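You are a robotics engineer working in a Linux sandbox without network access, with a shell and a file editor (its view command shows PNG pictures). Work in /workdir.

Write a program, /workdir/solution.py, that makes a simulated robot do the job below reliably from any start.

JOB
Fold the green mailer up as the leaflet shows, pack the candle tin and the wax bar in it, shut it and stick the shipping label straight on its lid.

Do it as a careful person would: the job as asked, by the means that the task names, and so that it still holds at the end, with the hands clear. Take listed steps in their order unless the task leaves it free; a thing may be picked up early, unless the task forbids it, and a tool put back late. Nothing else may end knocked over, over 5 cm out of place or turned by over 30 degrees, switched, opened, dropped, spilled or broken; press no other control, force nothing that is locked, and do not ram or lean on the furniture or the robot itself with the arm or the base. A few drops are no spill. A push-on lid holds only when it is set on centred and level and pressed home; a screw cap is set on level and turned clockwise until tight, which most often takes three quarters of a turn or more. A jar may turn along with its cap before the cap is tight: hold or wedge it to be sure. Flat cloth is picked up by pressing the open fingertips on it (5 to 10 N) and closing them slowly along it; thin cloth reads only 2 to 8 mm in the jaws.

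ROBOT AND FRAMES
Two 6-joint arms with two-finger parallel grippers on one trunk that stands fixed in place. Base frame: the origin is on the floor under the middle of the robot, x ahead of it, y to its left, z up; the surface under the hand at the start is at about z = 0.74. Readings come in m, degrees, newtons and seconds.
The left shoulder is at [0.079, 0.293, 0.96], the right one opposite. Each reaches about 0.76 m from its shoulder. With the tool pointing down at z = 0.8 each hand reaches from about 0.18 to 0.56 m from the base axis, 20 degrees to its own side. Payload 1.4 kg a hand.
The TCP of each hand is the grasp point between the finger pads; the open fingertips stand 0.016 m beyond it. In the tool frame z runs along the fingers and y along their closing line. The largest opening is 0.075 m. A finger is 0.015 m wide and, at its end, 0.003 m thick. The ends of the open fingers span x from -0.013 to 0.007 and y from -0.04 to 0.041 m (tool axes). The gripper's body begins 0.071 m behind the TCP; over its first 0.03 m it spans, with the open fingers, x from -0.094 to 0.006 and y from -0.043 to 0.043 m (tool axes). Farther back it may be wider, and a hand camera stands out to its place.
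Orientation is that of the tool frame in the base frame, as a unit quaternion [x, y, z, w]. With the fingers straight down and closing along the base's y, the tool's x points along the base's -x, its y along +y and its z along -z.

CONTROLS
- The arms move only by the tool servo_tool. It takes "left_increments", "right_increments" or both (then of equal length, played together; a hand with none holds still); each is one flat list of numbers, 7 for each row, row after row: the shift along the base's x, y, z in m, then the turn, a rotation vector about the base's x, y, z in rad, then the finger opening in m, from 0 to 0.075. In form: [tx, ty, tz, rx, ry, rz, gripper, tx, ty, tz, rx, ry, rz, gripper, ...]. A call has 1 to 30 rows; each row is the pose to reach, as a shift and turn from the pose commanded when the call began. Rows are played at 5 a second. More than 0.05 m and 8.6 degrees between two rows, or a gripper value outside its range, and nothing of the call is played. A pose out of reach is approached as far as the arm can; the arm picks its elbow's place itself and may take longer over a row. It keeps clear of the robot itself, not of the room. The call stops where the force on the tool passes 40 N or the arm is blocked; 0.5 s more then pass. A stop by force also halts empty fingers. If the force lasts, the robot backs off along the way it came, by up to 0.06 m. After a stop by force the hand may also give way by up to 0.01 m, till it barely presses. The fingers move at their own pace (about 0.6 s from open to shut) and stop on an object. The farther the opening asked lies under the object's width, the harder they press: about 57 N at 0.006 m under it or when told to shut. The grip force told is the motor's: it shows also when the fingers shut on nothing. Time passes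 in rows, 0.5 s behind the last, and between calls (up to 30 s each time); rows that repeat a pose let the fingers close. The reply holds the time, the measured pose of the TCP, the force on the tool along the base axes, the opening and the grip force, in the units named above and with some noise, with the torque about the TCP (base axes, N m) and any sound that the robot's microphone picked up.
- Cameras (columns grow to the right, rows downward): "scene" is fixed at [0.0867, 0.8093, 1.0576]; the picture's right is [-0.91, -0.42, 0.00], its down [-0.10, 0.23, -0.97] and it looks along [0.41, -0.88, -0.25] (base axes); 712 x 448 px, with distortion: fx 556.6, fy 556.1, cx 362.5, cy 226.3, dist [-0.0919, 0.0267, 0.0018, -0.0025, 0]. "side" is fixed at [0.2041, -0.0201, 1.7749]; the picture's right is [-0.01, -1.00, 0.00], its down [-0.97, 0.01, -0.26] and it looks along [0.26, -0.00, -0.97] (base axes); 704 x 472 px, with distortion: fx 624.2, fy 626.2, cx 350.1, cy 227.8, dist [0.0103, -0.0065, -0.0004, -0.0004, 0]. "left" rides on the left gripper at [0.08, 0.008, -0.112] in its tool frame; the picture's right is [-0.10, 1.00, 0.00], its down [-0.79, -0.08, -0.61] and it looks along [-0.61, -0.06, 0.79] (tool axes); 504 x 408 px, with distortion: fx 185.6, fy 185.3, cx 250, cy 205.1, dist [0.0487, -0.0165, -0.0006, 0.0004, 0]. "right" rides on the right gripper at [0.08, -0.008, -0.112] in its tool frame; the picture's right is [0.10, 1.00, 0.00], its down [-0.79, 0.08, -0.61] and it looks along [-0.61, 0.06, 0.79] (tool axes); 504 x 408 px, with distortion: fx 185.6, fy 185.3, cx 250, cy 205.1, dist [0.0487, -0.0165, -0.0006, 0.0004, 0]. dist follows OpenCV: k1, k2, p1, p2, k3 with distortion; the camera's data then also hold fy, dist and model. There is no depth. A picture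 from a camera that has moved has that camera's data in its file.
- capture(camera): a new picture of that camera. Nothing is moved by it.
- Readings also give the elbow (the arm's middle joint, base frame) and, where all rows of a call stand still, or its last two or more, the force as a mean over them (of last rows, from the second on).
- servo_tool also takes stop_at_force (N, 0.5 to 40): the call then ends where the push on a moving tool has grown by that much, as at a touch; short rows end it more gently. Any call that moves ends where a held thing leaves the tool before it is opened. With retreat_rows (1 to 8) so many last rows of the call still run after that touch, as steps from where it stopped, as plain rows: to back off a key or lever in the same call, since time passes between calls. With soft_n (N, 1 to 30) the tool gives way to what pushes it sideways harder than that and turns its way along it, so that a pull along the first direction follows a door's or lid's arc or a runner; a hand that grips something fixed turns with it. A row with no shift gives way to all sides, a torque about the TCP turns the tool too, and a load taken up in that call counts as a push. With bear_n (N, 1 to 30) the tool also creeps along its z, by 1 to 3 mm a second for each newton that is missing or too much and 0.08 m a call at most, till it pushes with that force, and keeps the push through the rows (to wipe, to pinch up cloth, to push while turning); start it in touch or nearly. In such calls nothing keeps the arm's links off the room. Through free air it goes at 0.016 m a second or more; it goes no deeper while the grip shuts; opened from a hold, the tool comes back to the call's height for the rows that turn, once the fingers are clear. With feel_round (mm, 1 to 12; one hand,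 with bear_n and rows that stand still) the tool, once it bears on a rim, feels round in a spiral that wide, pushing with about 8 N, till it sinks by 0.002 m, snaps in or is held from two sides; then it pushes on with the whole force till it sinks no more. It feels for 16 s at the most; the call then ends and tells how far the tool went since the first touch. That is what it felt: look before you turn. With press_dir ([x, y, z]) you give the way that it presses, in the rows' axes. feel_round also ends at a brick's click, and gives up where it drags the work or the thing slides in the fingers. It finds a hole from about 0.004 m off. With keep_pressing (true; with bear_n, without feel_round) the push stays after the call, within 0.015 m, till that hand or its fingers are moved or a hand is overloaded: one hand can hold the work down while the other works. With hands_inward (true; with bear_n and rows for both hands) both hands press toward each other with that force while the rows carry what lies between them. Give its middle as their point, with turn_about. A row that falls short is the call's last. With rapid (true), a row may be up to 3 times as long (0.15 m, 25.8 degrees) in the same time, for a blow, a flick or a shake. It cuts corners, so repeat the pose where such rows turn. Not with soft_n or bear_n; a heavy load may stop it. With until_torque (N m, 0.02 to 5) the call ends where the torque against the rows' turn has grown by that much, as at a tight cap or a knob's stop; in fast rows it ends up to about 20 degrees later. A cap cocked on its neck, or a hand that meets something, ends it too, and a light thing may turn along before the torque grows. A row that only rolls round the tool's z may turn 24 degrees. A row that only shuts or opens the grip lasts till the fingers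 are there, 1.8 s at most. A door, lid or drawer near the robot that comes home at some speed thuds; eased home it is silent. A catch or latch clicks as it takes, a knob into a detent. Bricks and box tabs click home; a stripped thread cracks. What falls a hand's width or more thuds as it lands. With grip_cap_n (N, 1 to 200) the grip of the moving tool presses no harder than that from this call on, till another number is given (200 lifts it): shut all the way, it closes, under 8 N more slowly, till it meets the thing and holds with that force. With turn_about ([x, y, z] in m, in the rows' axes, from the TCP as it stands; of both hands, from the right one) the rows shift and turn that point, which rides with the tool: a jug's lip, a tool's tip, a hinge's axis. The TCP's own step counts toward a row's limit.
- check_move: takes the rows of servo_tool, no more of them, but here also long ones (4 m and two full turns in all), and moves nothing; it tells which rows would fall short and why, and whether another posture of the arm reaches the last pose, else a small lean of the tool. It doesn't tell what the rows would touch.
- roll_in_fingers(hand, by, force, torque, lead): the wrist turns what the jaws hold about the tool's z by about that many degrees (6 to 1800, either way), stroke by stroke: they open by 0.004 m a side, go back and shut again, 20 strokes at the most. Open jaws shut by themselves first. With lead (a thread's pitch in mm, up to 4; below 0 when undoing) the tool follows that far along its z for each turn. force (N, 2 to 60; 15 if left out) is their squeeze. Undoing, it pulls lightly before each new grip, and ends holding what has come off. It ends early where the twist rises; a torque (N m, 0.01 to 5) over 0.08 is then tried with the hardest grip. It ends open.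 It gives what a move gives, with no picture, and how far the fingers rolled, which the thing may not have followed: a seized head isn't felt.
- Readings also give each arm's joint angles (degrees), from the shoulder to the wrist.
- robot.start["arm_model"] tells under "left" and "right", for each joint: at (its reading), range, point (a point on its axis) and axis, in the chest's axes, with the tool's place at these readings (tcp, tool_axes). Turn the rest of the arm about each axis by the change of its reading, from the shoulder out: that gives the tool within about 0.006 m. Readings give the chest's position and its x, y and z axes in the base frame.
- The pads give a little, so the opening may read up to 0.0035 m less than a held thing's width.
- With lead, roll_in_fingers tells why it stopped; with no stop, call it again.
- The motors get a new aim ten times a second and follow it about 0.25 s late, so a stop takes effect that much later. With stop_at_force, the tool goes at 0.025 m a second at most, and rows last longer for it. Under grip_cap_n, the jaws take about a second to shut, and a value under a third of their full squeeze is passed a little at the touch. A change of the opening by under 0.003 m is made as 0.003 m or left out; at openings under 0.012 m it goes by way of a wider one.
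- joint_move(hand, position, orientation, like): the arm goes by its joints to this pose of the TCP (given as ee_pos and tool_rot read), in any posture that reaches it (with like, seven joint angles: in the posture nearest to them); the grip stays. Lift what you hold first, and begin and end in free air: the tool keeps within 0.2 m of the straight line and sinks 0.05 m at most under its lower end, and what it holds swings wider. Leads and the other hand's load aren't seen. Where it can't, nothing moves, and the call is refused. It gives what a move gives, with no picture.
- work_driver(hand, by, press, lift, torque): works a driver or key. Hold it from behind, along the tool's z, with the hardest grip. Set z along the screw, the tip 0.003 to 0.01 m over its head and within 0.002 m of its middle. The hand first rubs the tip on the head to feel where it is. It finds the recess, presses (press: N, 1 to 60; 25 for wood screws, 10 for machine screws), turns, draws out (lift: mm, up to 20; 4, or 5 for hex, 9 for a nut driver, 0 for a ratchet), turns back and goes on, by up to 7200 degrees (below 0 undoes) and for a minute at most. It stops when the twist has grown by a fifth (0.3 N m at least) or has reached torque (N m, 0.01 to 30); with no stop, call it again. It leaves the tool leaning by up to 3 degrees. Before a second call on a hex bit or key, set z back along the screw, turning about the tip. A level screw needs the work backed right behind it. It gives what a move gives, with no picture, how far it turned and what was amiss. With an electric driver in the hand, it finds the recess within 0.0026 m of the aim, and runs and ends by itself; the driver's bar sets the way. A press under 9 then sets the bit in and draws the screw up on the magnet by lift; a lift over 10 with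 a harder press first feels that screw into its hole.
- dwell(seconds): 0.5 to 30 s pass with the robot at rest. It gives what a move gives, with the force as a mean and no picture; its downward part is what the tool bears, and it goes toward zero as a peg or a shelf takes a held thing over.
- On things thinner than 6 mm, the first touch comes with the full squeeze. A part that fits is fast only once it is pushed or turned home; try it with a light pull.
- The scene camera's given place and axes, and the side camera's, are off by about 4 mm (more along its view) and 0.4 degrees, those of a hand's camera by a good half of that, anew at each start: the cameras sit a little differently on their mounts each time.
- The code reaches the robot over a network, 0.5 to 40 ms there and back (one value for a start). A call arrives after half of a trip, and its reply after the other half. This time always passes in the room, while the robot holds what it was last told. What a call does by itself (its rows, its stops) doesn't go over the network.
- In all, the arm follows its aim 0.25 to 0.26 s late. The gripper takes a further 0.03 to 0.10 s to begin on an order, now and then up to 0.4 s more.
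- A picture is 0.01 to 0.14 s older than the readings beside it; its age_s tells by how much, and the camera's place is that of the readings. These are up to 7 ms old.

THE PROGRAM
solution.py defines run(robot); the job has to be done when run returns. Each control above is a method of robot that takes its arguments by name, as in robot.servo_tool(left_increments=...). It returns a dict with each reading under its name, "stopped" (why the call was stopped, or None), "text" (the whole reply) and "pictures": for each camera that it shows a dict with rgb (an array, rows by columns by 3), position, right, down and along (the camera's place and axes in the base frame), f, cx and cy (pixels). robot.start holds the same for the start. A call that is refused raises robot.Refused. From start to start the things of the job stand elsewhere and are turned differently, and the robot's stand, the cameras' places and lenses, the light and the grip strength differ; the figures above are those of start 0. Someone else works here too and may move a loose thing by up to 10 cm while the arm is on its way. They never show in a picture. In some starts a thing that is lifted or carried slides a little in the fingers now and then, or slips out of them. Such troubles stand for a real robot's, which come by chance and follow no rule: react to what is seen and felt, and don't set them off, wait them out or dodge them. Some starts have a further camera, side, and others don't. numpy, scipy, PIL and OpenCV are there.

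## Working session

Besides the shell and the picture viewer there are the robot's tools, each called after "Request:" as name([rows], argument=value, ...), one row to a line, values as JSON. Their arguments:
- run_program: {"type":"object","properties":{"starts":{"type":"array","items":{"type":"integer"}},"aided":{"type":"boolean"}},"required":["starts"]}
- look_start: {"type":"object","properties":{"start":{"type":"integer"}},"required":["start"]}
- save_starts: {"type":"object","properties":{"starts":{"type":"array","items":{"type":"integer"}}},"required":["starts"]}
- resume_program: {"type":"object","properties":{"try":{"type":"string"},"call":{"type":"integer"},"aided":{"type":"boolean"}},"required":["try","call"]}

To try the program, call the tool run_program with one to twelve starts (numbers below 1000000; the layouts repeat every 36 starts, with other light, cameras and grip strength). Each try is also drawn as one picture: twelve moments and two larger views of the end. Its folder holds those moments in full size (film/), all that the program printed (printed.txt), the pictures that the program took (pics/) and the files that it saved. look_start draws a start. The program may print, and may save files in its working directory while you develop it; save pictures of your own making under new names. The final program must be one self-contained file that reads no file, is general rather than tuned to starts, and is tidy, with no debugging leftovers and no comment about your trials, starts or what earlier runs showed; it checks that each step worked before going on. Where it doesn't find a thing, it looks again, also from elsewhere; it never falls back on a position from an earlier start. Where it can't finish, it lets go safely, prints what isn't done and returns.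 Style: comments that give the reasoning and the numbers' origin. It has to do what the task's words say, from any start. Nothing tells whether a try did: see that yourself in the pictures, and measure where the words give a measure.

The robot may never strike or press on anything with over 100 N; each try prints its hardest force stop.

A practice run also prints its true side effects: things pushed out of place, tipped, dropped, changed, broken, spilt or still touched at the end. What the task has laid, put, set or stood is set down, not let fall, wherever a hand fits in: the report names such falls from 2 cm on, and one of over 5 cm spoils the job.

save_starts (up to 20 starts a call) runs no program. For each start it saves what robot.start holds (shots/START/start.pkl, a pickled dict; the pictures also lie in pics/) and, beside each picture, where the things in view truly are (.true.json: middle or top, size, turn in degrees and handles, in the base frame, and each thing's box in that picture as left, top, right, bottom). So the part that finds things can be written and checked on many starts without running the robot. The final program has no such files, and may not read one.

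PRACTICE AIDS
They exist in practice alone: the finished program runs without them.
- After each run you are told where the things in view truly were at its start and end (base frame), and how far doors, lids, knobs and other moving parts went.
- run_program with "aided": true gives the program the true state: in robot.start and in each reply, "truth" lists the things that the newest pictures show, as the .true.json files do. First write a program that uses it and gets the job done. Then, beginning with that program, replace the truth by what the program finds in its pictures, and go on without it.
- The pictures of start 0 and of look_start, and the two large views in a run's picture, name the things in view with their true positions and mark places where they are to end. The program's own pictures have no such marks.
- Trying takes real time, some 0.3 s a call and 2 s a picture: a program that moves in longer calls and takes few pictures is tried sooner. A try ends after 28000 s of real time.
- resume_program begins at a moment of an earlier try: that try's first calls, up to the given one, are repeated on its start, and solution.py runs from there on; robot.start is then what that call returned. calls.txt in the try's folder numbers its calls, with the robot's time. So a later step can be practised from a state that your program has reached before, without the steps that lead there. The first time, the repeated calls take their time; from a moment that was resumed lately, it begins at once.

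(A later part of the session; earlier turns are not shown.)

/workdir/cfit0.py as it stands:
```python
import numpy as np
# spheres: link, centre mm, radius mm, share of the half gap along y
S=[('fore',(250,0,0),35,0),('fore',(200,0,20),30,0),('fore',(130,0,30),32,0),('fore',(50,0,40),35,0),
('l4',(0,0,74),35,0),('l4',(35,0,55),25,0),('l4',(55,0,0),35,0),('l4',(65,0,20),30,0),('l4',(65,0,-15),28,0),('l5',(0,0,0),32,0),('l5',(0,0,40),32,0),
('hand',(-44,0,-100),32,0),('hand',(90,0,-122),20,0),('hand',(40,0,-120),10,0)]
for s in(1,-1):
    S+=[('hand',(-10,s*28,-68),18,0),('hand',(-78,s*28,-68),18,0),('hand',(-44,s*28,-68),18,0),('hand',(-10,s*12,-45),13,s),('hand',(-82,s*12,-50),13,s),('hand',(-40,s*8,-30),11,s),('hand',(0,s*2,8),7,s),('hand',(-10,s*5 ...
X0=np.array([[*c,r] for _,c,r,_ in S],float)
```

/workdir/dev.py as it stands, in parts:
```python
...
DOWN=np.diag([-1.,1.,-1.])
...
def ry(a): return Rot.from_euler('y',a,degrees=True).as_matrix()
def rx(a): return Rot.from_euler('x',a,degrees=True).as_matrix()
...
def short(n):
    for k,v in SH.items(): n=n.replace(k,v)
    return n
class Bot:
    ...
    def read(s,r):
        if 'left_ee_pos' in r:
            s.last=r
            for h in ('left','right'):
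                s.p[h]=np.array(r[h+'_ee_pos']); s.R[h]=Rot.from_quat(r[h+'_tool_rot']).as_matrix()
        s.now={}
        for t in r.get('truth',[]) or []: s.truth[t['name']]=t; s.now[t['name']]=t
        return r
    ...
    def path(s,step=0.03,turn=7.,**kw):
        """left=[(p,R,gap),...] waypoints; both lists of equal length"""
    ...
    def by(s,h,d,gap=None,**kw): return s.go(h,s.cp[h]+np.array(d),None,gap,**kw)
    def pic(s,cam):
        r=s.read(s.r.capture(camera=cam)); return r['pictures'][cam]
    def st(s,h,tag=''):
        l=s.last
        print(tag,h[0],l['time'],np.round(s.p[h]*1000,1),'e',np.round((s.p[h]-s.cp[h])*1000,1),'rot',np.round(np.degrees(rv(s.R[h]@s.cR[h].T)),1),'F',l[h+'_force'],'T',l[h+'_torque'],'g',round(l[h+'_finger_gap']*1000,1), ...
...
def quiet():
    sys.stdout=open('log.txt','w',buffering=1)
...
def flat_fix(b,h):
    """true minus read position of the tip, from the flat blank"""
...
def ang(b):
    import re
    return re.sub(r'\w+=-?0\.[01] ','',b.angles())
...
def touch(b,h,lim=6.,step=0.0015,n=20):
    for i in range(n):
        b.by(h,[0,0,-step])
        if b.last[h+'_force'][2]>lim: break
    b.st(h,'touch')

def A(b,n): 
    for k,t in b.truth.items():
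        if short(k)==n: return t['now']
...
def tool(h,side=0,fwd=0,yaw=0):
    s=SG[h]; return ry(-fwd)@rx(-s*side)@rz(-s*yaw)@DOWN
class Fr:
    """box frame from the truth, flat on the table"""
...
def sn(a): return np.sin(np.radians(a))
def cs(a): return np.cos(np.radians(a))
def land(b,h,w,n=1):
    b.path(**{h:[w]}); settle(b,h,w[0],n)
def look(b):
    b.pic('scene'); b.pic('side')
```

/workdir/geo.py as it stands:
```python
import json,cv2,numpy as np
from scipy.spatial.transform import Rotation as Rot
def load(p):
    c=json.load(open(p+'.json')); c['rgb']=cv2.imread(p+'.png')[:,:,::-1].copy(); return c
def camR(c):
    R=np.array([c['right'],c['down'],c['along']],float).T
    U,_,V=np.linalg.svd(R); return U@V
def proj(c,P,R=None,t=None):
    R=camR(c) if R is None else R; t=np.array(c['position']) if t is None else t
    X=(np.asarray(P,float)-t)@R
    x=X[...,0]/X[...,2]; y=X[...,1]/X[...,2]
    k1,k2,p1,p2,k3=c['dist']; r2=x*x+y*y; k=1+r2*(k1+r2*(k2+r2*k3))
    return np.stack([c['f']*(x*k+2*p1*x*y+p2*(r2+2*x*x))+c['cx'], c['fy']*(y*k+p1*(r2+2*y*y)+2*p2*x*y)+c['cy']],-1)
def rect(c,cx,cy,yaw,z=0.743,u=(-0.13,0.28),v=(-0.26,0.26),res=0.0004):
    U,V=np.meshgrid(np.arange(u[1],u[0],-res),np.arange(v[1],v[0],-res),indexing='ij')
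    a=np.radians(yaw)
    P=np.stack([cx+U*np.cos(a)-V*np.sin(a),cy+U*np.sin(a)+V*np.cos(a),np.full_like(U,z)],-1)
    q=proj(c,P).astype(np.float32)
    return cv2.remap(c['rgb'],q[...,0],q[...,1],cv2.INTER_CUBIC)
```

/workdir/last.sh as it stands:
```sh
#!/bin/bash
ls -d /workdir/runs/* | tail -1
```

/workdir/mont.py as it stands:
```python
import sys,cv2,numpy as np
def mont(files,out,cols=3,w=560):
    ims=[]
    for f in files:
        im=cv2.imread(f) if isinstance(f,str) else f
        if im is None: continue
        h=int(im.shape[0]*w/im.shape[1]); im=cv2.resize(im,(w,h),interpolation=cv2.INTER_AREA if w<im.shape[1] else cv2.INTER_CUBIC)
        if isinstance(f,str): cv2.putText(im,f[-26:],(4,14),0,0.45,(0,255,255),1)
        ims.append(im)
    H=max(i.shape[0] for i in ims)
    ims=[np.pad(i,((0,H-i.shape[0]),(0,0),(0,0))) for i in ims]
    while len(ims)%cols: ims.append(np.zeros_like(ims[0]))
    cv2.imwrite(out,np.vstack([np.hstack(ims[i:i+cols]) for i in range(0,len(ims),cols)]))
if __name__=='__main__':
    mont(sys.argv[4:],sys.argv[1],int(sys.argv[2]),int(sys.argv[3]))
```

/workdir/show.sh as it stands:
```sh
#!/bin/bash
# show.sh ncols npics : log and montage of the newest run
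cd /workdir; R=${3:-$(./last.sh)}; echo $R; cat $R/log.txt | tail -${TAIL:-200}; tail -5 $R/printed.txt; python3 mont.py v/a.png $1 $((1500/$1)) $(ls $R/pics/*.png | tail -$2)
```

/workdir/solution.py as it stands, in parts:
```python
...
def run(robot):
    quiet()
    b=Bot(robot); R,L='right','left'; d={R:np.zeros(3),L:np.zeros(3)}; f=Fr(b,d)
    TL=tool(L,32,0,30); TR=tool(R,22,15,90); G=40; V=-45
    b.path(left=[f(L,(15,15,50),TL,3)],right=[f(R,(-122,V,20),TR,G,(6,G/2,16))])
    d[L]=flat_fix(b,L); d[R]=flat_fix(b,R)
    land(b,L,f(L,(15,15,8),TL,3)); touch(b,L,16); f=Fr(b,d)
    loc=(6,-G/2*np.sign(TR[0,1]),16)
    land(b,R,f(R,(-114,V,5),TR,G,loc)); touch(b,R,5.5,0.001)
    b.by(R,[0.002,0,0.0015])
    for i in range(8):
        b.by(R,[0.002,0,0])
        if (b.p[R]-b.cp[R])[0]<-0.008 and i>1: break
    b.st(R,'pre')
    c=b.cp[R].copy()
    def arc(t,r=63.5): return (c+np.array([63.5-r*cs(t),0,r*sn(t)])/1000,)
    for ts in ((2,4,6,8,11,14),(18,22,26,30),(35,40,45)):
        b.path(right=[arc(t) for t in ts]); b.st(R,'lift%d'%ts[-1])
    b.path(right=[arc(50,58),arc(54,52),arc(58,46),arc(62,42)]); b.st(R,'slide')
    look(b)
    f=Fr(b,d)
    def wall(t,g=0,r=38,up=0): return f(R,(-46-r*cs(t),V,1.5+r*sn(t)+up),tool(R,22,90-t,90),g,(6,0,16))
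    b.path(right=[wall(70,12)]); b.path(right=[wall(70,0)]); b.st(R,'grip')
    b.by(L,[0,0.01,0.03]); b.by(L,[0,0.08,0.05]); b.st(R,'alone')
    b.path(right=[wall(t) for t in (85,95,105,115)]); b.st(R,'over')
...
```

```bash
cd /workdir; ls runs/024*; cut -c1-170 runs/024*/log.txt | head -50
```

```text
calls.txt
film
film.png
log.txt
moves.pkl
pics
printed.txt
solution.py
touch l 8.5 [484.8 -12.9 759.9] e [-5.   3.3 11. ] rot [0.6 1.3 0.5] F [2.7, 0.9, 17.1] T [0.2, 0.09, -0.02] g 2.0 0.0  |432 -20 742 y-91 t0
fix right 90 0.1 [ -2.3944 -11.5415   0.3707] [-0.5038  0.4721 -2.3947]
side 20 lean 12 pre 4 up 1: dx 2.9 dz -0.9 lag -6.7 Fz 10.3 | dx3.4 dz0.0 F-0.0 z742; dx4.7 dz2.3 F-0.0 z742; dx5.0 dz7.0 F0.3 z746; dx5.0 dz10.6 F0.9 z749; [0.432, -0.02
side 20 lean 12 pre 4 up 2: dx 5.2 dz -0.3 lag -6.3 Fz 5.5 | dx6.2 dz0.9 F0.9 z743; dx6.2 dz3.0 F0.9 z744; dx6.7 dz7.3 F0.9 z747; dx6.6 dz11.0 F1.1 z750; [0.433, -0.02, 0
side 20 lean 12 pre 9 up 1: dx 3.1 dz -1.2 lag -12.7 Fz 8.4 | dx7.1 dz0.6 F1.1 z742; dx7.4 dz2.4 F1.1 z743; dx7.2 dz7.2 F1.1 z747; dx7.7 dz11.1 F1.1 z750; [0.433, -0.02, 
side 20 lean 12 pre 9 up 2: dx 4.5 dz -0.7 lag -11.2 Fz 6.1 | dx4.9 dz0.0 F1.0 z742; dx5.1 dz2.8 F1.0 z744; dx5.4 dz6.2 F1.0 z747; dx5.7 dz10.3 F1.1 z750; [0.433, -0.021,
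fix right 91 0.14 [ -3.5706 -12.8728  -1.0515] [-0.1589  0.5889 -2.0674]
side 20 lean 22 pre 4 up 1: dx 1.7 dz -0.5 lag -7.5 Fz 13.3 | dx2.0 dz0.5 F1.2 z742; dx4.6 dz3.6 F1.2 z743; dx4.6 dz7.0 F1.2 z746; dx4.9 dz10.1 F1.2 z749; [0.433, -0.021,
side 20 lean 22 pre 4 up 2: dx 4.0 dz -0.4 lag -6.2 Fz 2.8 | dx4.3 dz1.0 F0.7 z742; dx4.4 dz4.7 F0.7 z745; dx4.8 dz8.7 F0.7 z748; dx5.5 dz12.7 F1.4 z751; [0.433, -0.021, 
side 20 lean 22 pre 9 up 1: dx 4.5 dz -1.8 lag -11.5 Fz 16.7 | dx4.9 dz-0.8 F1.0 z742; dx5.6 dz0.3 F1.0 z742; dx5.7 dz2.8 F1.0 z744; dx5.9 dz7.4 F1.0 z748; [0.434, -0.021
side 20 lean 22 pre 9 up 2: dx 6.8 dz -1.0 lag -12.3 Fz 11.1 | dx7.2 dz0.0 F-0.0 z742; dx8.0 dz2.4 F-0.0 z743; dx7.5 dz6.2 F0.1 z746; dx7.7 dz9.8 F0.8 z749; [0.434, -0.02
fix right 79 0.16 [-3.4326 -8.4145 -1.1122] [ 0.0509 -0.1684 -2.2159]
side 8 lean 12 pre 6 up 2: dx 2.7 dz -0.6 lag -8.1 Fz 5.0 | dx4.3 dz0.4 F1.0 z742; dx4.4 dz2.2 F1.0 z743; dx4.6 dz6.3 F1.0 z747; dx5.0 dz10.2 F1.0 z750; [0.434, -0.022, 0
fix right 104 0.2 [ -2.8569 -10.1388  -1.0072] [-0.3021 -0.1731 -2.3875]
side 8 lean 22 pre 6 up 2: dx 5.0 dz -0.3 lag -8.9 Fz 6.7 | dx5.6 dz0.4 F0.9 z742; dx5.9 dz3.0 F0.9 z744; dx6.0 dz6.4 F0.9 z746; dx6.3 dz11.1 F1.1 z750; [0.434, -0.022, 0
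fix right 94 0.11 [ -3.9277 -10.2284  -2.1377] [-0.3326  0.8999 -2.2196]
side 32 lean 12 pre 6 up 2: dx 3.4 dz -0.6 lag -8.7 Fz 9.1 | dx4.1 dz0.3 F1.0 z742; dx4.3 dz3.6 F1.0 z744; dx4.6 dz7.0 F1.0 z747; dx5.1 dz11.1 F1.2 z750; [0.434, -0.022, 
fix right 90 0.06 [ -4.2718 -14.1053  -0.1365] [-0.5299  1.0508 -2.1685]
side 32 lean 22 pre 6 up 2: dx 5.6 dz -1.0 lag -9.2 Fz 11.7 | dx5.8 dz0.0 F0.4 z742; dx6.4 dz2.3 F0.4 z743; dx6.3 dz6.2 F0.4 z746; dx6.7 dz10.8 F1.1 z750; [0.434, -0.022,
```

```bash
cd /workdir; cat >> dev.py <<'EOF'
def hook(b,h,dirn,pre=0.008):
    """pad against an edge on the table, pushed with a lag of pre, off the table"""
    dirn=np.array(dirn,float); Z=np.array([0,0,1.]); p0=b.p[h].copy(); o=[]
    for i in range(25):
        lag=(b.cp[h]-b.p[h])@dirn; fz=b.last[h+'_force'][2]; dz=b.p[h][2]-p0[2]
        o.append('%.1f/%.1f/%.0f/%.0f'%((b.p[h]-p0)@dirn*1000,dz*1000,lag*1000,fz))
        if lag>=pre and dz>0.0005: break
        if dz>0.0015: m=-0.0007*Z
        elif lag>=pre: m=0.0008*Z
        else: m=min(0.003,pre+0.0005-lag)*dirn+(0.0008*Z if fz>5 else 0)
        b.by(h,m)
    print('hook',' '.join(o))
EOF
python3 - <<'EOF'
s=open('/workdir/solution.py').read()
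a=s.index("    b.by(R,[0.002,0,0.0015])"); e=s.index("    b.st(R,'pre')")
s=s[:a]+"    hook(b,R,f.Y[:,0])\n"+s[e:]
s=s.replace("((2,4,6,8,11,14),(18,22,26,30),(35,40,45))","((1.5,),(3,),(5,7,9,11,14),(18,22,26,30),(35,40,45))")
s=s.replace("    look(b)\n    f=Fr(b,d)\n","    look(b)\n    if A(b,'F')<30: return\n    f=Fr(b,d)\n")
open('/workdir/solution.py','w').write(s)
EOF
```

```text
(no output)
```

Request:
run_program(starts=[0], aided=true)

```text
start 0: the program ran to its end; ended at 33 s after 40 calls; force stops 0; side effects: sp mailer is still touched; picture: runs/026_start0/film.png
truly, at the start (base frame, m): green mailer middle [0.432, -0.019, 0.741], turned -91.0 degrees; candle tin middle [0.351, 0.291, 0.75], turned -88.0 degrees; green mailer inside top [0.436, -0.02, 0.743], turned -91.0 degrees; wax bar middle [0.488, 0.309, 0.749], turned -94.0 degrees; shipping label middle [0.538, -0.319, 0.815], turned -87.0 degrees; green mailer right front ear middle [0.354, -0.128, 0.741], turned to -0.0 degrees (shut 90.0, open 0.0); green mailer front wall middle [0.354, -0.018, 0.741], turned to 0.0 degrees (shut 90.0, open 0.0); green mailer left inner wall middle [0.435, 0.174, 0.741], turned to -0.0 degrees (shut 90.0, open 0.0); green mailer left front ear middle [0.358, 0.092, 0.741], turned to -0.0 degrees (shut 90.0, open 0.0); green mailer left wall top middle [0.435, 0.14, 0.741], turned to -0.0 degrees (shut 90.0, open 0.0); green mailer left outer wall middle [0.434, 0.106, 0.741], turned to -0.0 degrees (shut 90.0, open 0.0); green mailer right outer wall middle [0.43, -0.144, 0.741], turned to -0.0 degrees (shut 90.0, open 0.0); green mailer right wall top middle [0.43, -0.179, 0.741], turned to -0.0 degrees (shut 90.0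, open 0.0); green mailer right inner wall middle [0.429, -0.213, 0.741], turned to -0.0 degrees (shut 90.0, open 0.0); green mailer left back ear middle [0.51, 0.089, 0.741], turned to 0.0 degrees (shut 90.0, open 0.0); green mailer right back ear middle [0.507, -0.131, 0.741], turned to 0.0 degrees (shut 90.0, open 0.0)
truly, at the end (base frame, m): green mailer middle [0.434, -0.023, 0.741], turned -91.0 degrees; candle tin middle [0.351, 0.291, 0.75], turned -88.0 degrees; green mailer inside top [0.438, -0.023, 0.743], turned -91.0 degrees; wax bar middle [0.488, 0.309, 0.749], turned -94.0 degrees; shipping label middle [0.538, -0.319, 0.815], turned -87.0 degrees; green mailer back wall middle [0.512, -0.024, 0.742], turned to 0.0 degrees (shut 90.0, open 0.0); green mailer front wall middle [0.356, -0.022, 0.742], turned to 1.1 degrees (shut 90.0, open 0.0); green mailer right front ear middle [0.356, -0.133, 0.742], turned to 0.0 degrees (shut 90.0, open 0.0); green mailer left outer wall middle [0.435, 0.102, 0.742], turned to 0.0 degrees (shut 90.0, open 0.0); green mailer left back ear middle [0.511, 0.086, 0.742], turned to 0.0 degrees (shut 90.0, open 0.0); green mailer right outer wall middle [0.432, -0.148, 0.741], turned to 0.0 degrees (shut 90.0, open 0.0); green mailer left front ear middle [0.359, 0.088, 0.742], turned to 0.0 degrees (shut 90.0, open 0.0); green mailer left wall top middle [0.435, 0.137, 0.742], turned to -0.0 degrees (shut 90.0, open 0.0); green mailer lid middle [0.588, -0.025, 0.742], turned to 0.0 degrees (shut 90.0, open 0.0); green mailer right wall top middle [0.432, -0.183, 0.742], turned to -0.0 degrees (shut 90.0, open 0.0); green mailer right back ear middle [0.509, -0.134, 0.742], turned to 0.0 degrees (shut 90.0, open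 0.0)
truly, parts that move: green mailer right front ear turns from 90 (shut) to 0 (open) degrees: -0 at the start, -0 to -0 on the way, 0 at the end; green mailer front wall turns from 90 (shut) to 0 (open) degrees: 0 at the start, 0 to 1.1 on the way, 1.1 at the end; green mailer left inner wall turns from 90 (shut) to 0 (open) degrees: -0 at the start, -0 to -0 on the way, -0 at the end; green mailer left front ear turns from 90 (shut) to 0 (open) degrees: -0 at the start, -0 to -0 on the way, 0 at the end; green mailer left wall top turns from 90 (shut) to 0 (open) degrees: -0 at the start, -0 to -0 on the way, -0 at the end; green mailer left outer wall turns from 90 (shut) to 0 (open) degrees: -0 at the start, -0 to -0 on the way, 0 at the end; green mailer right outer wall turns from 90 (shut) to 0 (open) degrees: -0 at the start, -0 to -0 on the way, 0 at the end; green mailer right wall top turns from 90 (shut) to 0 (open) degrees: -0 at the start, -0 to -0 on the way, -0 at the end
```

```bash
cd /workdir; ./show.sh 4 8
```

```text
/workdir/runs/026_start0
fix left 134 0.15 [-0.8244  9.4058  0.7029] [ 0.3493  1.2819 -0.2702]
fix right 123 0.1 [ -2.5889 -10.708   -0.0827] [-0.1471  0.63   -2.2898]
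touch l 14.3 [448.4  -6.2 758.7] e [-2.1  1.1 12.2] rot [-0.5  1.1  0.1] F [-0.3, 6.7, 16.5] T [0.19, 0.1, -0.1] g 3.6 0.1  |434 -22 741 y-91 t0
touch r 19.4 [338.4 -54.  763.6] e [-0.8 -2.1  1.6] rot [-0.4  0.2 -0.6] F [-4.2, -3.6, 10.6] T [-0.03, 0.24, 0.02] g 40.0 0.1  |434 -22 741 y-91 t0
hook 0.0/0.0/1/11 0.7/-0.1/3/10 1.8/-0.1/5/8 3.8/0.5/6/3 4.2/0.1/8/5 4.3/0.2/8/2 4.8/0.0/8/2 5.0/0.2/8/0 5.0/0.2/8/0 5.1/0.5/8/-1
pre r 25.9 [343.5 -54.8 764.1] e [-8.4 -2.6 -2.7] rot [-0.1  2.1 -0.6] F [-4.2, -0.3, -0.6] T [0.05, -0.03, -0.06] g 40.3 0.9  |434 -23 741 y-91 t0
lift1 r 26.6 [343.5 -54.9 764.7] e [-8.5 -2.7 -3.8] rot [-0.1  2.1 -0.6] F [-3.1, -0.1, -3.1] T [0.02, -0.05, -0.06] g 40.3 1.1  F=0.2 |434 -23 741 y-91 t0
lift3 r 27.3 [343.6 -55.2 765.2] e [-8.4 -3.  -5. ] rot [-0.3  2.2 -0.6] F [-3.0, -0.1, -4.2] T [0.0, -0.05, -0.07] g 40.3 0.9  F=0.7 |434 -23 741 y-91 t0
lift14 r 28.8 [353.  -50.6 780.2] e [-0.8  1.6 -2. ] rot [ 0.7  0.4 -0.3] F [0.3, 0.7, -2.2] T [0.08, 0.0, -0.02] g 40.0 0.0  F=1.1 |434 -23 741 y-91 t0
lift30 r 30.2 [360.5 -50.9 797.3] e [ 0.   1.3 -1.3] rot [ 0.5  0.  -0.4] F [-0.7, 0.4, -2.8] T [0.07, -0.01, -0.04] g 40.0 0.0  F=1.1 |434 -23 741 y-91 t0
lift45 r 31.3 [370.3 -52.3 809.7] e [-0.2 -0.1 -2. ] rot [ 0.3 -0.2 -0.6] F [-0.4, 0.2, -2.1] T [0.02, -0.04, -0.07] g 40.0 0.1  F=1.1 |434 -23 741 y-91 t0
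slide r 32.6 [397.3 -53.1 805.2] e [ 1.6 -0.9  1.3] rot [ 0.1 -0.6 -0.8] F [-4.0, -1.9, 0.2] T [0.0, -0.08, -0.09] g 40.0 0.0  F=1.1 |434 -23 741 y-91 t0
```

```bash
cd /workdir; cp solution.py exp_a.py; cat > solution.py <<'EOF'
import sys; sys.path.insert(0,'/workdir')
from dev import *
def run(robot):
    quiet()
    b=Bot(robot); R,L='right','left'; d={R:np.zeros(3),L:np.zeros(3)}; f=Fr(b,d)
    TL=tool(L,32,0,30); G=40; V=-30
    b.path(left=[f(L,(15,15,50),TL,3)],right=[f(R,(-122,V,20),tool(R,22,15,90),G,(6,G/2,16))])
    d[L]=flat_fix(b,L)
    land(b,L,f(L,(15,15,8),TL,3)); touch(b,L,24)
    for side,lean,pres in ((22,15,(8,15)),(8,12,(8,15)),(22,28,(8,15)),(8,28,(8,15)),(35,20,(8,15))):
        TR=tool(R,side,lean,90); loc=(6,-G/2*np.sign(TR[0,1]),16)
        f=Fr(b,d); b.path(right=[f(R,(-120,V,25),TR,G,loc)]); d[R]=flat_fix(b,R)
        for pre in pres:
            b.pic('side'); f=Fr(b,d)
            land(b,R,f(R,(-114,V,5),TR,G,loc)); touch(b,R,5.5,0.001); p0=b.p[R].copy()
            hook(b,R,f.Y[:,0],pre/1000); o=[]
            for i in range(9):
                b.by(R,[0,0,0.0015]); q=(b.p[R]-p0)*1000; o.append('%.1f/%.1f:%.1f'%(q[0],q[2],A(b,'F')))
                if A(b,'F')>6.5: break
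            print('==',side,lean,pre,' '.join(o))
            b.by(R,[-0.025,0,0.002]); b.by(R,[0,0,0.01])
EOF
python3 dry.py 0
```

```text
DRY call 43 line [16] {'arm': (3, 0, '')}
DRY call 44 line [18] {'arm': (3, 0, '')}
DRY call 45 line [18] {'arm': (4, 0, '')}
DRY call 90 line [16] {'arm': (3, 0, '')}
DRY call 91 line [18] {'arm': (3, 0, '')}
DRY call 92 line [18] {'arm': (4, 0, '')}
DRY call 133 line [16] {'arm': (2, 0, '')}
DRY call 134 line [16] {'arm': (0, 0, '')}
DRY call 135 line [16] {'arm': (-1, 0, '')}
DRY call 136 line [18] {'arm': (-1, 0, '')}
DRY call 137 line [18] {'arm': (-1, 0, '')}
DRY call 138 line [18] {'arm': (-2, 0, '')}
DRY call 139 line [18] {'arm': (-2, 0, '')}
DRY call 140 line [18] {'arm': (-2, 0, '')}
DRY call 141 line [18] {'arm': (-3, 0, '')}
DRY call 142 line [18] {'arm': (-3, 0, '')}
DRY call 143 line [18] {'arm': (-3, 0, '')}
DRY call 144 line [18] {'arm': (-2, 0, '')}
DRY call 177 line [16] {'arm': (2, 0, '')}
DRY call 178 line [16] {'arm': (0, 0, '')}
DRY call 179 line [16] {'arm': (-1, 0, '')}
DRY call 180 line [18] {'arm': (-1, 0, '')}
DRY call 181 line [18] {'arm': (-1, 0, '')}
DRY call 182 line [18] {'arm': (-2, 0, '')}
DRY call 183 line [18] {'arm': (-2, 0, '')}
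DRY call 184 line [18] {'arm': (-2, 0, '')}
DRY call 185 line [18] {'arm': (-3, 0, '')}
DRY call 186 line [18] {'arm': (-3, 0, '')}
DRY call 187 line [18] {'arm': (-3, 0, '')}
DRY call 188 line [18] {'arm': (-2, 0, '')}
calls 495
```

Request:
run_program(starts=[0], aided=true)

```text
start 0: the program ran to its end; ended at 262 s after 367 calls; force stops 0; side effects: sp mailer is still touched; picture: runs/027_start0/film.png
truly, at the start (base frame, m): green mailer middle [0.432, -0.019, 0.741], turned -91.0 degrees; candle tin middle [0.351, 0.291, 0.75], turned -88.0 degrees; green mailer inside top [0.436, -0.02, 0.743], turned -91.0 degrees; wax bar middle [0.488, 0.309, 0.749], turned -94.0 degrees; shipping label middle [0.538, -0.319, 0.815], turned -87.0 degrees; green mailer right front ear middle [0.354, -0.128, 0.741], turned to -0.0 degrees (shut 90.0, open 0.0); green mailer front wall middle [0.354, -0.018, 0.741], turned to 0.0 degrees (shut 90.0, open 0.0); green mailer left inner wall middle [0.435, 0.174, 0.741], turned to -0.0 degrees (shut 90.0, open 0.0); green mailer left front ear middle [0.358, 0.092, 0.741], turned to -0.0 degrees (shut 90.0, open 0.0); green mailer left wall top middle [0.435, 0.14, 0.741], turned to -0.0 degrees (shut 90.0, open 0.0); green mailer left outer wall middle [0.434, 0.106, 0.741], turned to -0.0 degrees (shut 90.0, open 0.0); green mailer right outer wall middle [0.43, -0.144, 0.741], turned to -0.0 degrees (shut 90.0, open 0.0); green mailer right wall top middle [0.43, -0.179, 0.741], turned to -0.0 degrees (shut 90.0, open 0.0); green mailer right inner wall middle [0.429, -0.213, 0.741], turned to -0.0 degrees (shut 90.0, open 0.0); green mailer left back ear middle [0.51, 0.089, 0.741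], turned to 0.0 degrees (shut 90.0, open 0.0); green mailer right back ear middle [0.507, -0.131, 0.741], turned to 0.0 degrees (shut 90.0, open 0.0)
truly, at the end (base frame, m): green mailer middle [0.434, -0.031, 0.741], turned -91.0 degrees; candle tin middle [0.351, 0.291, 0.75], turned -88.0 degrees; green mailer inside top [0.438, -0.032, 0.743], turned -91.0 degrees; wax bar middle [0.488, 0.309, 0.749], turned -94.0 degrees; shipping label middle [0.538, -0.319, 0.815], turned -87.0 degrees; green mailer front wall middle [0.356, -0.031, 0.741], turned to 0.0 degrees (shut 90.0, open 0.0); green mailer back wall middle [0.512, -0.032, 0.741], turned to 0.0 degrees (shut 90.0, open 0.0); green mailer right front ear middle [0.356, -0.141, 0.742], turned to 0.0 degrees (shut 90.0, open 0.0); green mailer left outer wall middle [0.435, 0.094, 0.742], turned to 0.0 degrees (shut 90.0, open 0.0); green mailer left back ear middle [0.511, 0.078, 0.742], turned to 0.0 degrees (shut 90.0, open 0.0); green mailer left front ear middle [0.359, 0.079, 0.742], turned to 0.0 degrees (shut 90.0, open 0.0); green mailer left wall top middle [0.436, 0.128, 0.742], turned to -0.0 degrees (shut 90.0, open 0.0); green mailer lid middle [0.588, -0.033, 0.741], turned to -0.0 degrees (shut 90.0, open 0.0); green mailer right outer wall middle [0.433, -0.156, 0.742], turned to 0.0 degrees (shut 90.0, open 0.0); green mailer right back ear middle [0.509, -0.142, 0.742], turned to 0.0 degrees (shut 90.0, open 0.0); green mailer left lid wing middle [0.589, 0.072, 0.742], turned to 0.0 degrees (shut 90.0, open 0.0)
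truly, parts that move: green mailer right front ear turns from 90 (shut) to 0 (open) degrees: -0 at the start, -0 to -0 on the way, 0 at the end; green mailer front wall turns from 90 (shut) to 0 (open) degrees: 0 at the start, 0 to 6.1 on the way, 0 at the end; green mailer left inner wall turns from 90 (shut) to 0 (open) degrees: -0 at the start, -0 to -0 on the way, -0 at the end; green mailer left front ear turns from 90 (shut) to 0 (open) degrees: -0 at the start, -0 to -0 on the way, 0 at the end; green mailer left wall top turns from 90 (shut) to 0 (open) degrees: -0 at the start, -0 to -0 on the way, -0 at the end; green mailer left outer wall turns from 90 (shut) to 0 (open) degrees: -0 at the start, -0 to -0 on the way, 0 at the end; green mailer right outer wall turns from 90 (shut) to 0 (open) degrees: -0 at the start, -0 to -0 on the way, 0 at the end; green mailer right wall top turns from 90 (shut) to 0 (open) degrees: -0 at the start, -0 to -0 on the way, -0 at the end
```

```bash
cd /workdir; grep -v -e ^touch -e ^fix $(./last.sh)/log.txt | awk '/^hook/{print "hook", $(NF-2),$(NF-1),$NF; next}{print}'
```

```text
hook 2.8/0.0/8/2 2.9/0.3/8/-0 3.0/0.7/8/-2
== 22 15 8 3.1/1.1:0.5 3.4/2.9:1.8 4.2/5.6:1.2 6.9/7.3:1.2 8.0/9.8:1.2 9.1/11.6:1.2 9.2/13.4:1.2 9.8/14.5:1.2 10.2/16.6:1.2
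hook 43.3/0.7/6/3 48.6/1.7/3/1 49.2/1.1/3/2
== 22 15 15 54.1/1.6:0.0 54.9/2.7:0.0 55.0/3.1:0.0 54.7/4.0:0.0 55.1/6.3:0.0 54.9/7.3:0.0 55.1/8.3:0.0 54.9/9.6:0.0 54.7/10.4:0.0
hook 5.2/0.1/9/1 5.6/0.1/8/1 5.4/0.8/8/-1
== 8 12 8 5.6/1.4:0.0 5.7/2.4:0.0 9.3/5.2:-0.0 9.7/6.5:0.0 11.2/8.2:0.0 11.7/10.0:0.0 12.0/10.5:0.0 12.5/12.9:0.0 12.3/14.3:0.0
hook 4.7/0.0/15/-2 4.7/0.2/15/-3 4.4/1.1/15/-3
== 8 12 15 4.6/2.1:0.0 14.8/6.1:-0.0 15.6/7.6:0.0 17.0/9.4:0.0 18.4/11.4:0.0 18.7/12.8:0.0 18.4/15.0:0.0 18.5/16.1:0.0 18.6/17.5:0.0
hook 0.1/0.0/8/17 0.1/0.4/8/12 -0.0/0.8/9/8
== 22 28 8 4.8/4.7:0.0 6.9/6.6:0.0 7.6/9.3:0.0 8.2/11.2:0.0 8.9/13.1:0.0 9.2/14.1:0.0 9.4/16.7:0.0 9.2/18.2:0.0 9.0/19.4:0.0
hook 6.5/0.0/15/0 6.4/0.1/15/-2 6.5/0.7/15/-5
== 22 28 15 6.7/1.7:1.0 11.6/6.5:0.7 18.3/12.1:0.7 19.1/14.5:0.7 20.2/16.6:0.7 20.7/18.1:0.7 20.4/19.4:0.7 19.8/21.5:0.7 20.4/22.6:0.7
hook 3.5/0.5/8/4 3.5/0.5/9/4 3.6/0.6/8/1
== 8 28 8 3.7/0.9:0.6 3.7/1.1:0.7 3.8/2.1:1.5 3.7/4.5:3.6 6.6/7.7:0.9 8.4/9.3:0.9 9.3/10.7:0.9 10.4/13.8:0.9 10.9/15.4:0.9
hook 6.1/0.2/15/-3 5.9/0.4/15/-3 6.0/1.6/15/-4
== 8 28 15 6.0/2.9:2.8 6.3/4.4:4.2 6.2/5.3:5.2 6.2/6.6:6.1 16.8/14.3:0.5 18.4/16.6:0.5 18.9/18.5:0.5 19.2/19.6:0.5 20.1/21.4:0.5
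hook 19.4/0.5/1/5 22.1/0.7/1/4 26.4/1.2/-0/2
== 35 20 8 30.6/1.6:0.0 30.4/1.7:0.0 30.0/4.1:0.0 29.8/5.1:0.0 30.2/6.7:0.0 29.8/8.0:0.0 29.5/9.3:0.0 30.0/10.7:0.0 30.5/12.5:0.0
hook 21.5/1.3/2/3 22.3/0.6/4/8 28.3/2.9/1/2
== 35 20 15 28.7/2.2:0.0 28.9/2.6:0.0 28.9/3.7:0.0 29.1/6.5:0.0 28.6/7.4:0.0 28.5/8.8:0.0 28.9/9.9:0.0 28.4/11.8:0.0 29.3/13.3:0.0
```

```bash
cd /workdir; cat > solution.py <<'EOF'
import sys; sys.path.insert(0,'/workdir')
from dev import *
def run(robot):
    quiet()
    b=Bot(robot); R,L='right','left'; d={R:np.zeros(3),L:np.zeros(3)}; f=Fr(b,d)
    TL=tool(L,5,0,0); G=40; U=-22
    b.path(left=[f(L,(-20,15,50),TL,3)],right=[f(R,(-60,-200,110),tool(R,20,0,0),G)])
    d[L]=flat_fix(b,L)
    land(b,L,f(L,(-20,15,8),TL,3)); touch(b,L,24)
    for side,fwd,pres in ((30,0,(7,13)),(45,0,(7,13)),(55,0,(7,13)),(63,0,(7,13)),(45,12,(7,13)),(55,-10,(7,13))):
        TR=rx(side)@ry(-fwd)@DOWN; loc=(0,-G/2,16)
        f=Fr(b,d); b.path(right=[f(R,(U,-228,25),TR,G,loc)]); d[R]=flat_fix(b,R)
        for pre in pres:
            b.pic('right'); f=Fr(b,d)
            land(b,R,f(R,(U,-229,7),TR,G,loc)); touch(b,R,5.5,0.001); p0=b.p[R].copy()
            hook(b,R,f.Y[:,1],pre/1000); o=[]
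            for i in range(9):
                b.by(R,[0,0,0.002]); q=(b.p[R]-p0)*1000; a=A(b,'R'+'in')+A(b,'Rtop')+A(b,'Rout'); o.append('%.1f/%.1f:%.1f'%(q[1],q[2],a))
                if a>9: break
            print('==',side,fwd,pre,' '.join(o))
            b.by(R,[0,-0.025,0.002]); b.by(R,[0,0,0.01]); print('rest',ang(b))
EOF
python3 dry.py 0 2>&1 | tail -5; python3 -c "
import dev
print([dev.short(n) for n in ['green mailer right inner wall','green mailer right wall top','green mailer right outer wall']])"
```

```text
calls 688
['Rin', 'Rtop', 'Rout']
```

Request:
run_program(starts=[0], aided=true)

```text
start 0: the program ran to its end; ended at 285 s after 401 calls; force stops 0; side effects: sp mailer is still touched; picture: runs/028_start0/film.png
truly, at the start (base frame, m): green mailer middle [0.432, -0.019, 0.741], turned -91.0 degrees; candle tin middle [0.351, 0.291, 0.75], turned -88.0 degrees; green mailer inside top [0.436, -0.02, 0.743], turned -91.0 degrees; wax bar middle [0.488, 0.309, 0.749], turned -94.0 degrees; shipping label middle [0.538, -0.319, 0.815], turned -87.0 degrees; green mailer right front ear middle [0.354, -0.128, 0.741], turned to -0.0 degrees (shut 90.0, open 0.0); green mailer front wall middle [0.354, -0.018, 0.741], turned to 0.0 degrees (shut 90.0, open 0.0); green mailer left inner wall middle [0.435, 0.174, 0.741], turned to -0.0 degrees (shut 90.0, open 0.0); green mailer left front ear middle [0.358, 0.092, 0.741], turned to -0.0 degrees (shut 90.0, open 0.0); green mailer left wall top middle [0.435, 0.14, 0.741], turned to -0.0 degrees (shut 90.0, open 0.0); green mailer left outer wall middle [0.434, 0.106, 0.741], turned to -0.0 degrees (shut 90.0, open 0.0); green mailer right outer wall middle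 [0.43, -0.144, 0.741], turned to -0.0 degrees (shut 90.0, open 0.0); green mailer right wall top middle [0.43, -0.179, 0.741], turned to -0.0 degrees (shut 90.0, open 0.0); green mailer right inner wall middle [0.429, -0.213, 0.741], turned to -0.0 degrees (shut 90.0, open 0.0); green mailer left back ear middle [0.51, 0.089, 0.741], turned to 0.0 degrees (shut 90.0, open 0.0); green mailer right back ear middle [0.507, -0.131, 0.741], turned to 0.0 degrees (shut 90.0, open 0.0)
truly, at the end (base frame, m): green mailer middle [0.431, -0.011, 0.741], turned -91.0 degrees; candle tin middle [0.351, 0.291, 0.75], turned -88.0 degrees; green mailer inside top [0.435, -0.011, 0.743], turned -91.0 degrees; wax bar middle [0.488, 0.309, 0.749], turned -94.0 degrees; shipping label middle [0.518, -0.326, 0.778], turned -90.0 degrees; green mailer front wall middle [0.353, -0.01, 0.742], turned to 0.0 degrees (shut 90.0, open 0.0); green mailer right inner wall middle [0.427, -0.205, 0.742], turned to 0.0 degrees (shut 90.0, open 0.0); green mailer right wall top middle [0.428, -0.171, 0.742], turned to -0.0 degrees (shut 90.0, open 0.0); green mailer back wall middle [0.509, -0.013, 0.741], turned to -0.0 degrees (shut 90.0, open 0.0); green mailer right outer wall middle [0.429, -0.136, 0.742], turned to 0.0 degrees (shut 90.0, open 0.0); green mailer left outer wall middle [0.433, 0.114, 0.742], turned to 0.1 degrees (shut 90.0, open 0.0); green mailer left front ear middle [0.356, 0.1, 0.742], turned to 0.0 degrees (shut 90.0, open 0.0); green mailer right front ear middle [0.352, -0.12, 0.742], turned to 0.0 degrees (shut 90.0, open 0.0); green mailer left back ear middle [0.509, 0.097, 0.742], turned to 0.0 degrees (shut 90.0, open 0.0); green mailer right back ear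 middle [0.505, -0.123, 0.742], turned to 0.0 degrees (shut 90.0, open 0.0); green mailer left wall top middle [0.434, 0.148, 0.742], turned to -0.0 degrees (shut 90.0, open 0.0)
truly, parts that move: green mailer right front ear turns from 90 (shut) to 0 (open) degrees: -0 at the start, -0 to -0 on the way, 0 at the end; green mailer front wall turns from 90 (shut) to 0 (open) degrees: 0 at the start, 0 to 0 on the way, 0 at the end; green mailer left inner wall turns from 90 (shut) to 0 (open) degrees: -0 at the start, -0 to -0 on the way, -0 at the end; green mailer left front ear turns from 90 (shut) to 0 (open) degrees: -0 at the start, -0 to -0 on the way, 0 at the end; green mailer left wall top turns from 90 (shut) to 0 (open) degrees: -0 at the start, -0 to -0 on the way, -0 at the end; green mailer left outer wall turns from 90 (shut) to 0 (open) degrees: -0 at the start, -0 to 0.1 on the way, 0.1 at the end; green mailer right outer wall turns from 90 (shut) to 0 (open) degrees: -0 at the start, -0 to 4.4 on the way, 0 at the end; green mailer right wall top turns from 90 (shut) to 0 (open) degrees: -0 at the start, -0.1 to 5.1 on the way, -0 at the end
```

```bash
cd /workdir; grep -v -e ^touch -e ^fix $(./last.sh)/log.txt | awk '/^hook/{print "hook", $(NF-2),$(NF-1),$NF; next}{print}'
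```

```text
hook 5.6/1.3/4/-1 6.8/1.0/5/2 7.3/0.8/7/1
== 30 0 7 7.5/1.4:0.0 7.2/2.3:0.0 11.3/5.8:0.0 11.7/7.4:0.0 11.5/9.4:0.0 11.8/10.4:0.0 11.4/12.6:0.0 11.8/14.8:0.0 11.8/16.4:0.0
rest |432 -20 741 y-91 t0
hook 8.4/0.4/14/2 8.4/0.4/14/1 8.3/0.6/14/-1
== 30 0 13 8.2/0.9:0.0 8.2/3.0:0.8 8.2/4.7:1.9 8.9/6.5:3.8 8.4/9.2:6.0 8.7/11.0:6.8 18.3/17.2:2.2 19.7/19.1:2.2 19.9/20.8:2.2
rest Rin=1.0 Rout=0.3 Rtop=0.9 |432 -20 741 y-91 t0
hook 8.1/0.2/7/10 7.9/0.4/7/6 7.8/0.6/8/4
== 45 0 7 7.9/1.1:3.6 7.8/1.4:3.6 7.7/2.1:3.8 8.0/2.9:4.2 7.9/4.3:4.9 8.4/7.2:6.9 8.1/8.7:7.8 8.4/9.9:8.8 8.5/12.3:9.9
rest Rin=1.0 Rtop=0.8 |432 -20 741 y-91 t0
hook 7.1/0.4/13/7 7.1/0.4/13/7 7.1/0.5/13/6
== 45 0 13 6.8/0.9:1.5 6.8/1.3:1.5 6.9/1.6:1.5 7.1/2.5:1.7 7.1/4.9:2.9 7.0/7.5:4.6 7.2/8.8:5.9 7.4/9.9:6.9 7.1/12.0:8.8
rest Rin=0.9 Rtop=0.8 |432 -20 741 y-91 t0
hook 3.3/0.4/7/6 3.5/0.6/7/5 3.5/0.6/8/6
== 55 0 7 3.5/0.9:1.5 3.4/1.2:1.4 3.3/1.5:1.4 3.2/1.7:1.4 3.4/2.8:1.9 3.3/5.0:2.9 3.6/6.5:4.3 3.8/9.6:6.6 4.2/11.5:8.2
rest Rin=0.9 Rout=0.5 Rtop=0.8 |432 -20 741 y-91 t0
hook 9.3/0.3/13/10 9.5/0.4/13/9 9.4/0.6/13/7
== 55 0 13 8.8/1.0:5.2 8.7/1.3:5.2 9.0/1.8:5.3 8.9/2.1:5.3 9.2/2.9:5.9 8.9/3.7:6.7 9.4/6.3:8.7 9.4/7.5:9.9
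rest Rin=0.8 Rtop=0.6 |432 -19 741 y-91 t0
hook 3.4/0.5/7/6 3.8/0.4/7/8 3.7/0.5/7/7
== 63 0 7 3.9/0.8:0.0 3.6/1.0:0.0 3.5/1.3:0.0 3.7/1.8:0.0 3.5/1.9:0.0 3.6/2.3:0.0 3.4/3.3:0.7 3.7/5.7:3.1 3.9/7.3:4.5
rest Rin=1.2 Rout=0.2 Rtop=1.1 |432 -19 741 y-91 t0
EXTRA ['']
EXTRA ['']
EXTRA ['']
hook 12.5/0.7/12/6 13.6/0.6/12/7 14.1/0.6/13/6
EXTRA ['']
EXTRA ['']
EXTRA ['']
EXTRA ['']
EXTRA ['']
EXTRA ['']
EXTRA ['']
EXTRA ['']
EXTRA ['']
== 63 0 13 14.4/1.3:1.3 14.3/1.6:1.3 14.2/1.9:1.2 14.2/2.0:1.1 14.5/2.3:1.1 14.5/2.8:1.1 14.4/3.0:1.1 14.5/5.1:1.3 14.3/5.9:2.3
rest Rin=1.2 Rout=0.3 Rtop=1.2 |431 -11 741 y-91 t0
hook 63.4/0.3/1/7 64.5/0.5/3/10 65.3/0.2/5/8
== 45 12 7 65.7/0.6:0.1 65.7/1.0:0.1 65.6/1.2:0.1 65.5/1.6:0.1 69.6/5.8:0.1 69.9/7.8:0.1 69.9/9.3:0.1 69.9/11.9:0.1 70.0/13.2:0.1
rest |431 -11 741 y-91 t0
hook 5.0/0.4/13/10 5.0/0.4/13/11 5.0/0.7/13/6
== 45 12 13 4.8/1.0:0.0 4.5/1.4:0.0 4.7/1.8:0.0 5.0/3.3:-0.2 14.9/11.4:0.0 15.0/14.2:0.0 15.0/15.5:0.0 15.1/18.1:0.0 15.4/20.0:0.0
rest |431 -11 741 y-91 t0
EXTRA ['']
EXTRA ['']
EXTRA ['', '33 N']
EXTRA ['', '34 N']
EXTRA ['', '34 N']
EXTRA ['', '34 N']
EXTRA ['', '34 N']
EXTRA ['', '34 N']
EXTRA ['', '34 N']
EXTRA ['', '34 N']
hook 0.8/0.0/7/13 0.8/0.0/7/13 0.8/0.7/7/14
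EXTRA ['', '34 N']
EXTRA ['', '34 N']
EXTRA ['', '34 N']
EXTRA ['', '34 N']
EXTRA ['', '34 N']
EXTRA ['', '34 N']
EXTRA ['', '34 N']
EXTRA ['', '34 N']
EXTRA ['', '34 N']
== 55 -10 7 1.0/1.6:0.0 0.8/2.9:0.0 0.7/3.4:0.0 0.8/2.9:0.0 0.5/3.1:0.0 0.7/2.9:0.0 0.6/3.2:0.0 0.5/3.3:0.0 0.6/3.8:0.0
EXTRA ['', '34 N']
EXTRA ['34 N']
rest |431 -11 741 y-91 t0
EXTRA ['', '34 N']
STOP stopped in row 2 (right hand): the arm was blocked; the commanded pose
EXTRA ['', '34 N']
EXTRA ['', '34 N']
EXTRA ['', '34 N']
EXTRA ['', '34 N']
EXTRA ['', '34 N']
EXTRA ['', '34 N']
EXTRA ['', '34 N']
EXTRA ['', '34 N']
EXTRA ['', '34 N']
EXTRA ['', '34 N']
EXTRA ['', '34 N']
EXTRA ['', '34 N']
EXTRA ['', '34 N']
STOP stopped in row 1 (right hand): the arm was blocked (forearm on somethi
EXTRA ['', '34 N']
EXTRA ['', '34 N']
EXTRA ['', '34 N']
EXTRA ['', '34 N']
EXTRA ['', '34 N']
EXTRA ['', '34 N']
EXTRA ['', '34 N']
EXTRA ['', '34 N']
EXTRA ['', '34 N']
EXTRA ['', '34 N']
EXTRA ['', '34 N']
EXTRA ['', '34 N']
EXTRA ['', '34 N']
EXTRA ['', '34 N']
hook 40.6/-4.2/1/0 43.8/-4.9/1/-0 47.2/-5.3/0/-0
EXTRA ['34 N']
EXTRA ['34 N']
EXTRA ['34 N']
EXTRA ['34 N']
EXTRA ['34 N']
EXTRA ['34 N']
EXTRA ['34 N']
EXTRA ['34 N']
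EXTRA ['34 N']
== 55 -10 13 51.6/-5.4:0.0 51.5/-4.2:0.0 51.6/-2.0:0.0 51.4/-0.9:0.0 51.5/1.0:0.0 51.5/3.1:0.0 51.5/5.3:0.0 51.5/6.3:0.0 51.2/9.2:0.0
EXTRA ['34 N']
EXTRA ['34 N']
rest |431 -11 741 y-91 t0
```

```bash
cd /workdir
cat lay.py | head -40; python3 - <<'EOF'
import geo,numpy as np,cv2
c=geo.load('/workdir/start0/pics/000_side') if 0 else geo.load('/workdir/shots/0/pics/000_side')
xs=np.arange(0.15,0.33,0.002)
q=geo.proj(c,np.c_[xs,0*xs+0.02,0*xs+0.74])
print([(round(x,3),int(c['rgb'][int(p[1]),int(p[0])-8:int(p[0])+8,0].mean())) for x,p in zip(xs,q)][35:60])
EOF
```

```text
import sys,glob,cv2,numpy as np
from geo import *
from mont import mont
ims=[]
for s in range(int(sys.argv[1]),int(sys.argv[2])):
    c=load(f'shots/{s}/pics/000_side')
    im=rect(c,0,0,0,0.74,(0.05,0.9),(-0.65,0.65),0.0026)[:,:,::-1].copy()
    for x in (0.2,0.3,0.4,0.5,0.6,0.7):
        r=int((0.9-x)/0.0026); cv2.line(im,(0,r),(14,r),(0,0,255),1); cv2.line(im,(243,r),(257,r),(0,0,255),1)
    cv2.putText(im,str(s),(20,25),0,0.8,(255,0,0),2)
    ims.append(im)
mont(ims,'v/a.png',4,500)
[(np.float64(0.22), 40), (np.float64(0.222), 43), (np.float64(0.224), 45), (np.float64(0.226), 48), (np.float64(0.228), 51), (np.float64(0.23), 53), (np.float64(0.232), 58), (np.float64(0.234), 62), (np.float64(0.236), 89), (np.float64(0.238), 115), (np.float64(0.24), 118), (np.float64(0.242), 121), (np.float64(0.244), 123), (np.float64(0.246), 120), (np.float64(0.248), 120), (np.float64(0.25), 119), (np.float64(0.252), 120), (np.float64(0.254), 121), (np.float64(0.256), 121), (np.float64(0.258), 123), (np.float64(0.26), 121), (np.float64(0.262), 120), (np.float64(0.264), 117), (np.float64(0.266), 114), (np.float64(0.268), 116)]
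```

```bash
cd /workdir; cat > solution.py <<'EOF'
import sys; sys.path.insert(0,'/workdir')
from dev import *
def run(robot):
    quiet()
    b=Bot(robot); R,L='right','left'; d={R:np.zeros(3),L:np.zeros(3)}; f=Fr(b,d)
    TL=tool(L,10,0,30); TR=tool(R,10,0,30)
    b.path(left=[f(L,(0,125,40),TL,3)],right=[f(R,(0,-125,40),TR,3)])
    d[L]=flat_fix(b,L); d[R]=flat_fix(b,R)
    b.path(left=[f(L,(0,125,5),TL,3)],right=[f(R,(0,-125,5),TR,3)]); b.pic('side')
    b.path(left=[(None,)]*8,right=[(None,)]*8,bear_n=8); b.st(L,'bear'); b.st(R,'bear')
    D=np.array([0.3235,0,0.74])-f.o
    b.path(left=[(b.cp[L]+D,)],right=[(b.cp[R]+D,)],step=0.008,bear_n=8); b.st(L,'drag'); b.st(R,'drag')
    b.path(left=[(b.cp[L]+[0,0,0.02],)],right=[(b.cp[R]+[0,0,0.02],)]); b.st(L,'up')
    look(b); f=Fr(b,d)
    TL=tool(L,32,0,30); TR=tool(R,22,-8,90); G=60; V=-45; loc=(6,-G/2*np.sign(TR[0,1]),16)
    b.path(left=[f(L,(25,20,40),TL,3)],right=[f(R,(-120,V,25),TR,G,loc)])
    d[L]=flat_fix(b,L); d[R]=flat_fix(b,R)
    land(b,L,f(L,(25,20,8),TL,3)); touch(b,L,16); b.pic('side'); f=Fr(b,d)
    land(b,R,f(R,(-117,V,-5),TR,G,loc)); b.st(R,'down'); look(b)
    for i in range(10):
        b.by(R,[0.003,0,0])
        if (b.p[R]-b.cp[R])[0]<-0.008 and i>1: break
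    b.st(R,'pre')
    c=b.cp[R].copy()
    def arc(t,r=63.5): return (c+np.array([63.5-r*cs(t),0,r*sn(t)])/1000,)
    for ts in ((1.5,),(3,),(5,7,9,11,14),(18,22,26,30),(35,40,45)):
        b.path(right=[arc(t) for t in ts]); b.st(R,'lift%d'%ts[-1])
    look(b)
EOF
python3 dry.py 0 2>&1 | tail -5
```

```text
calls 28
```

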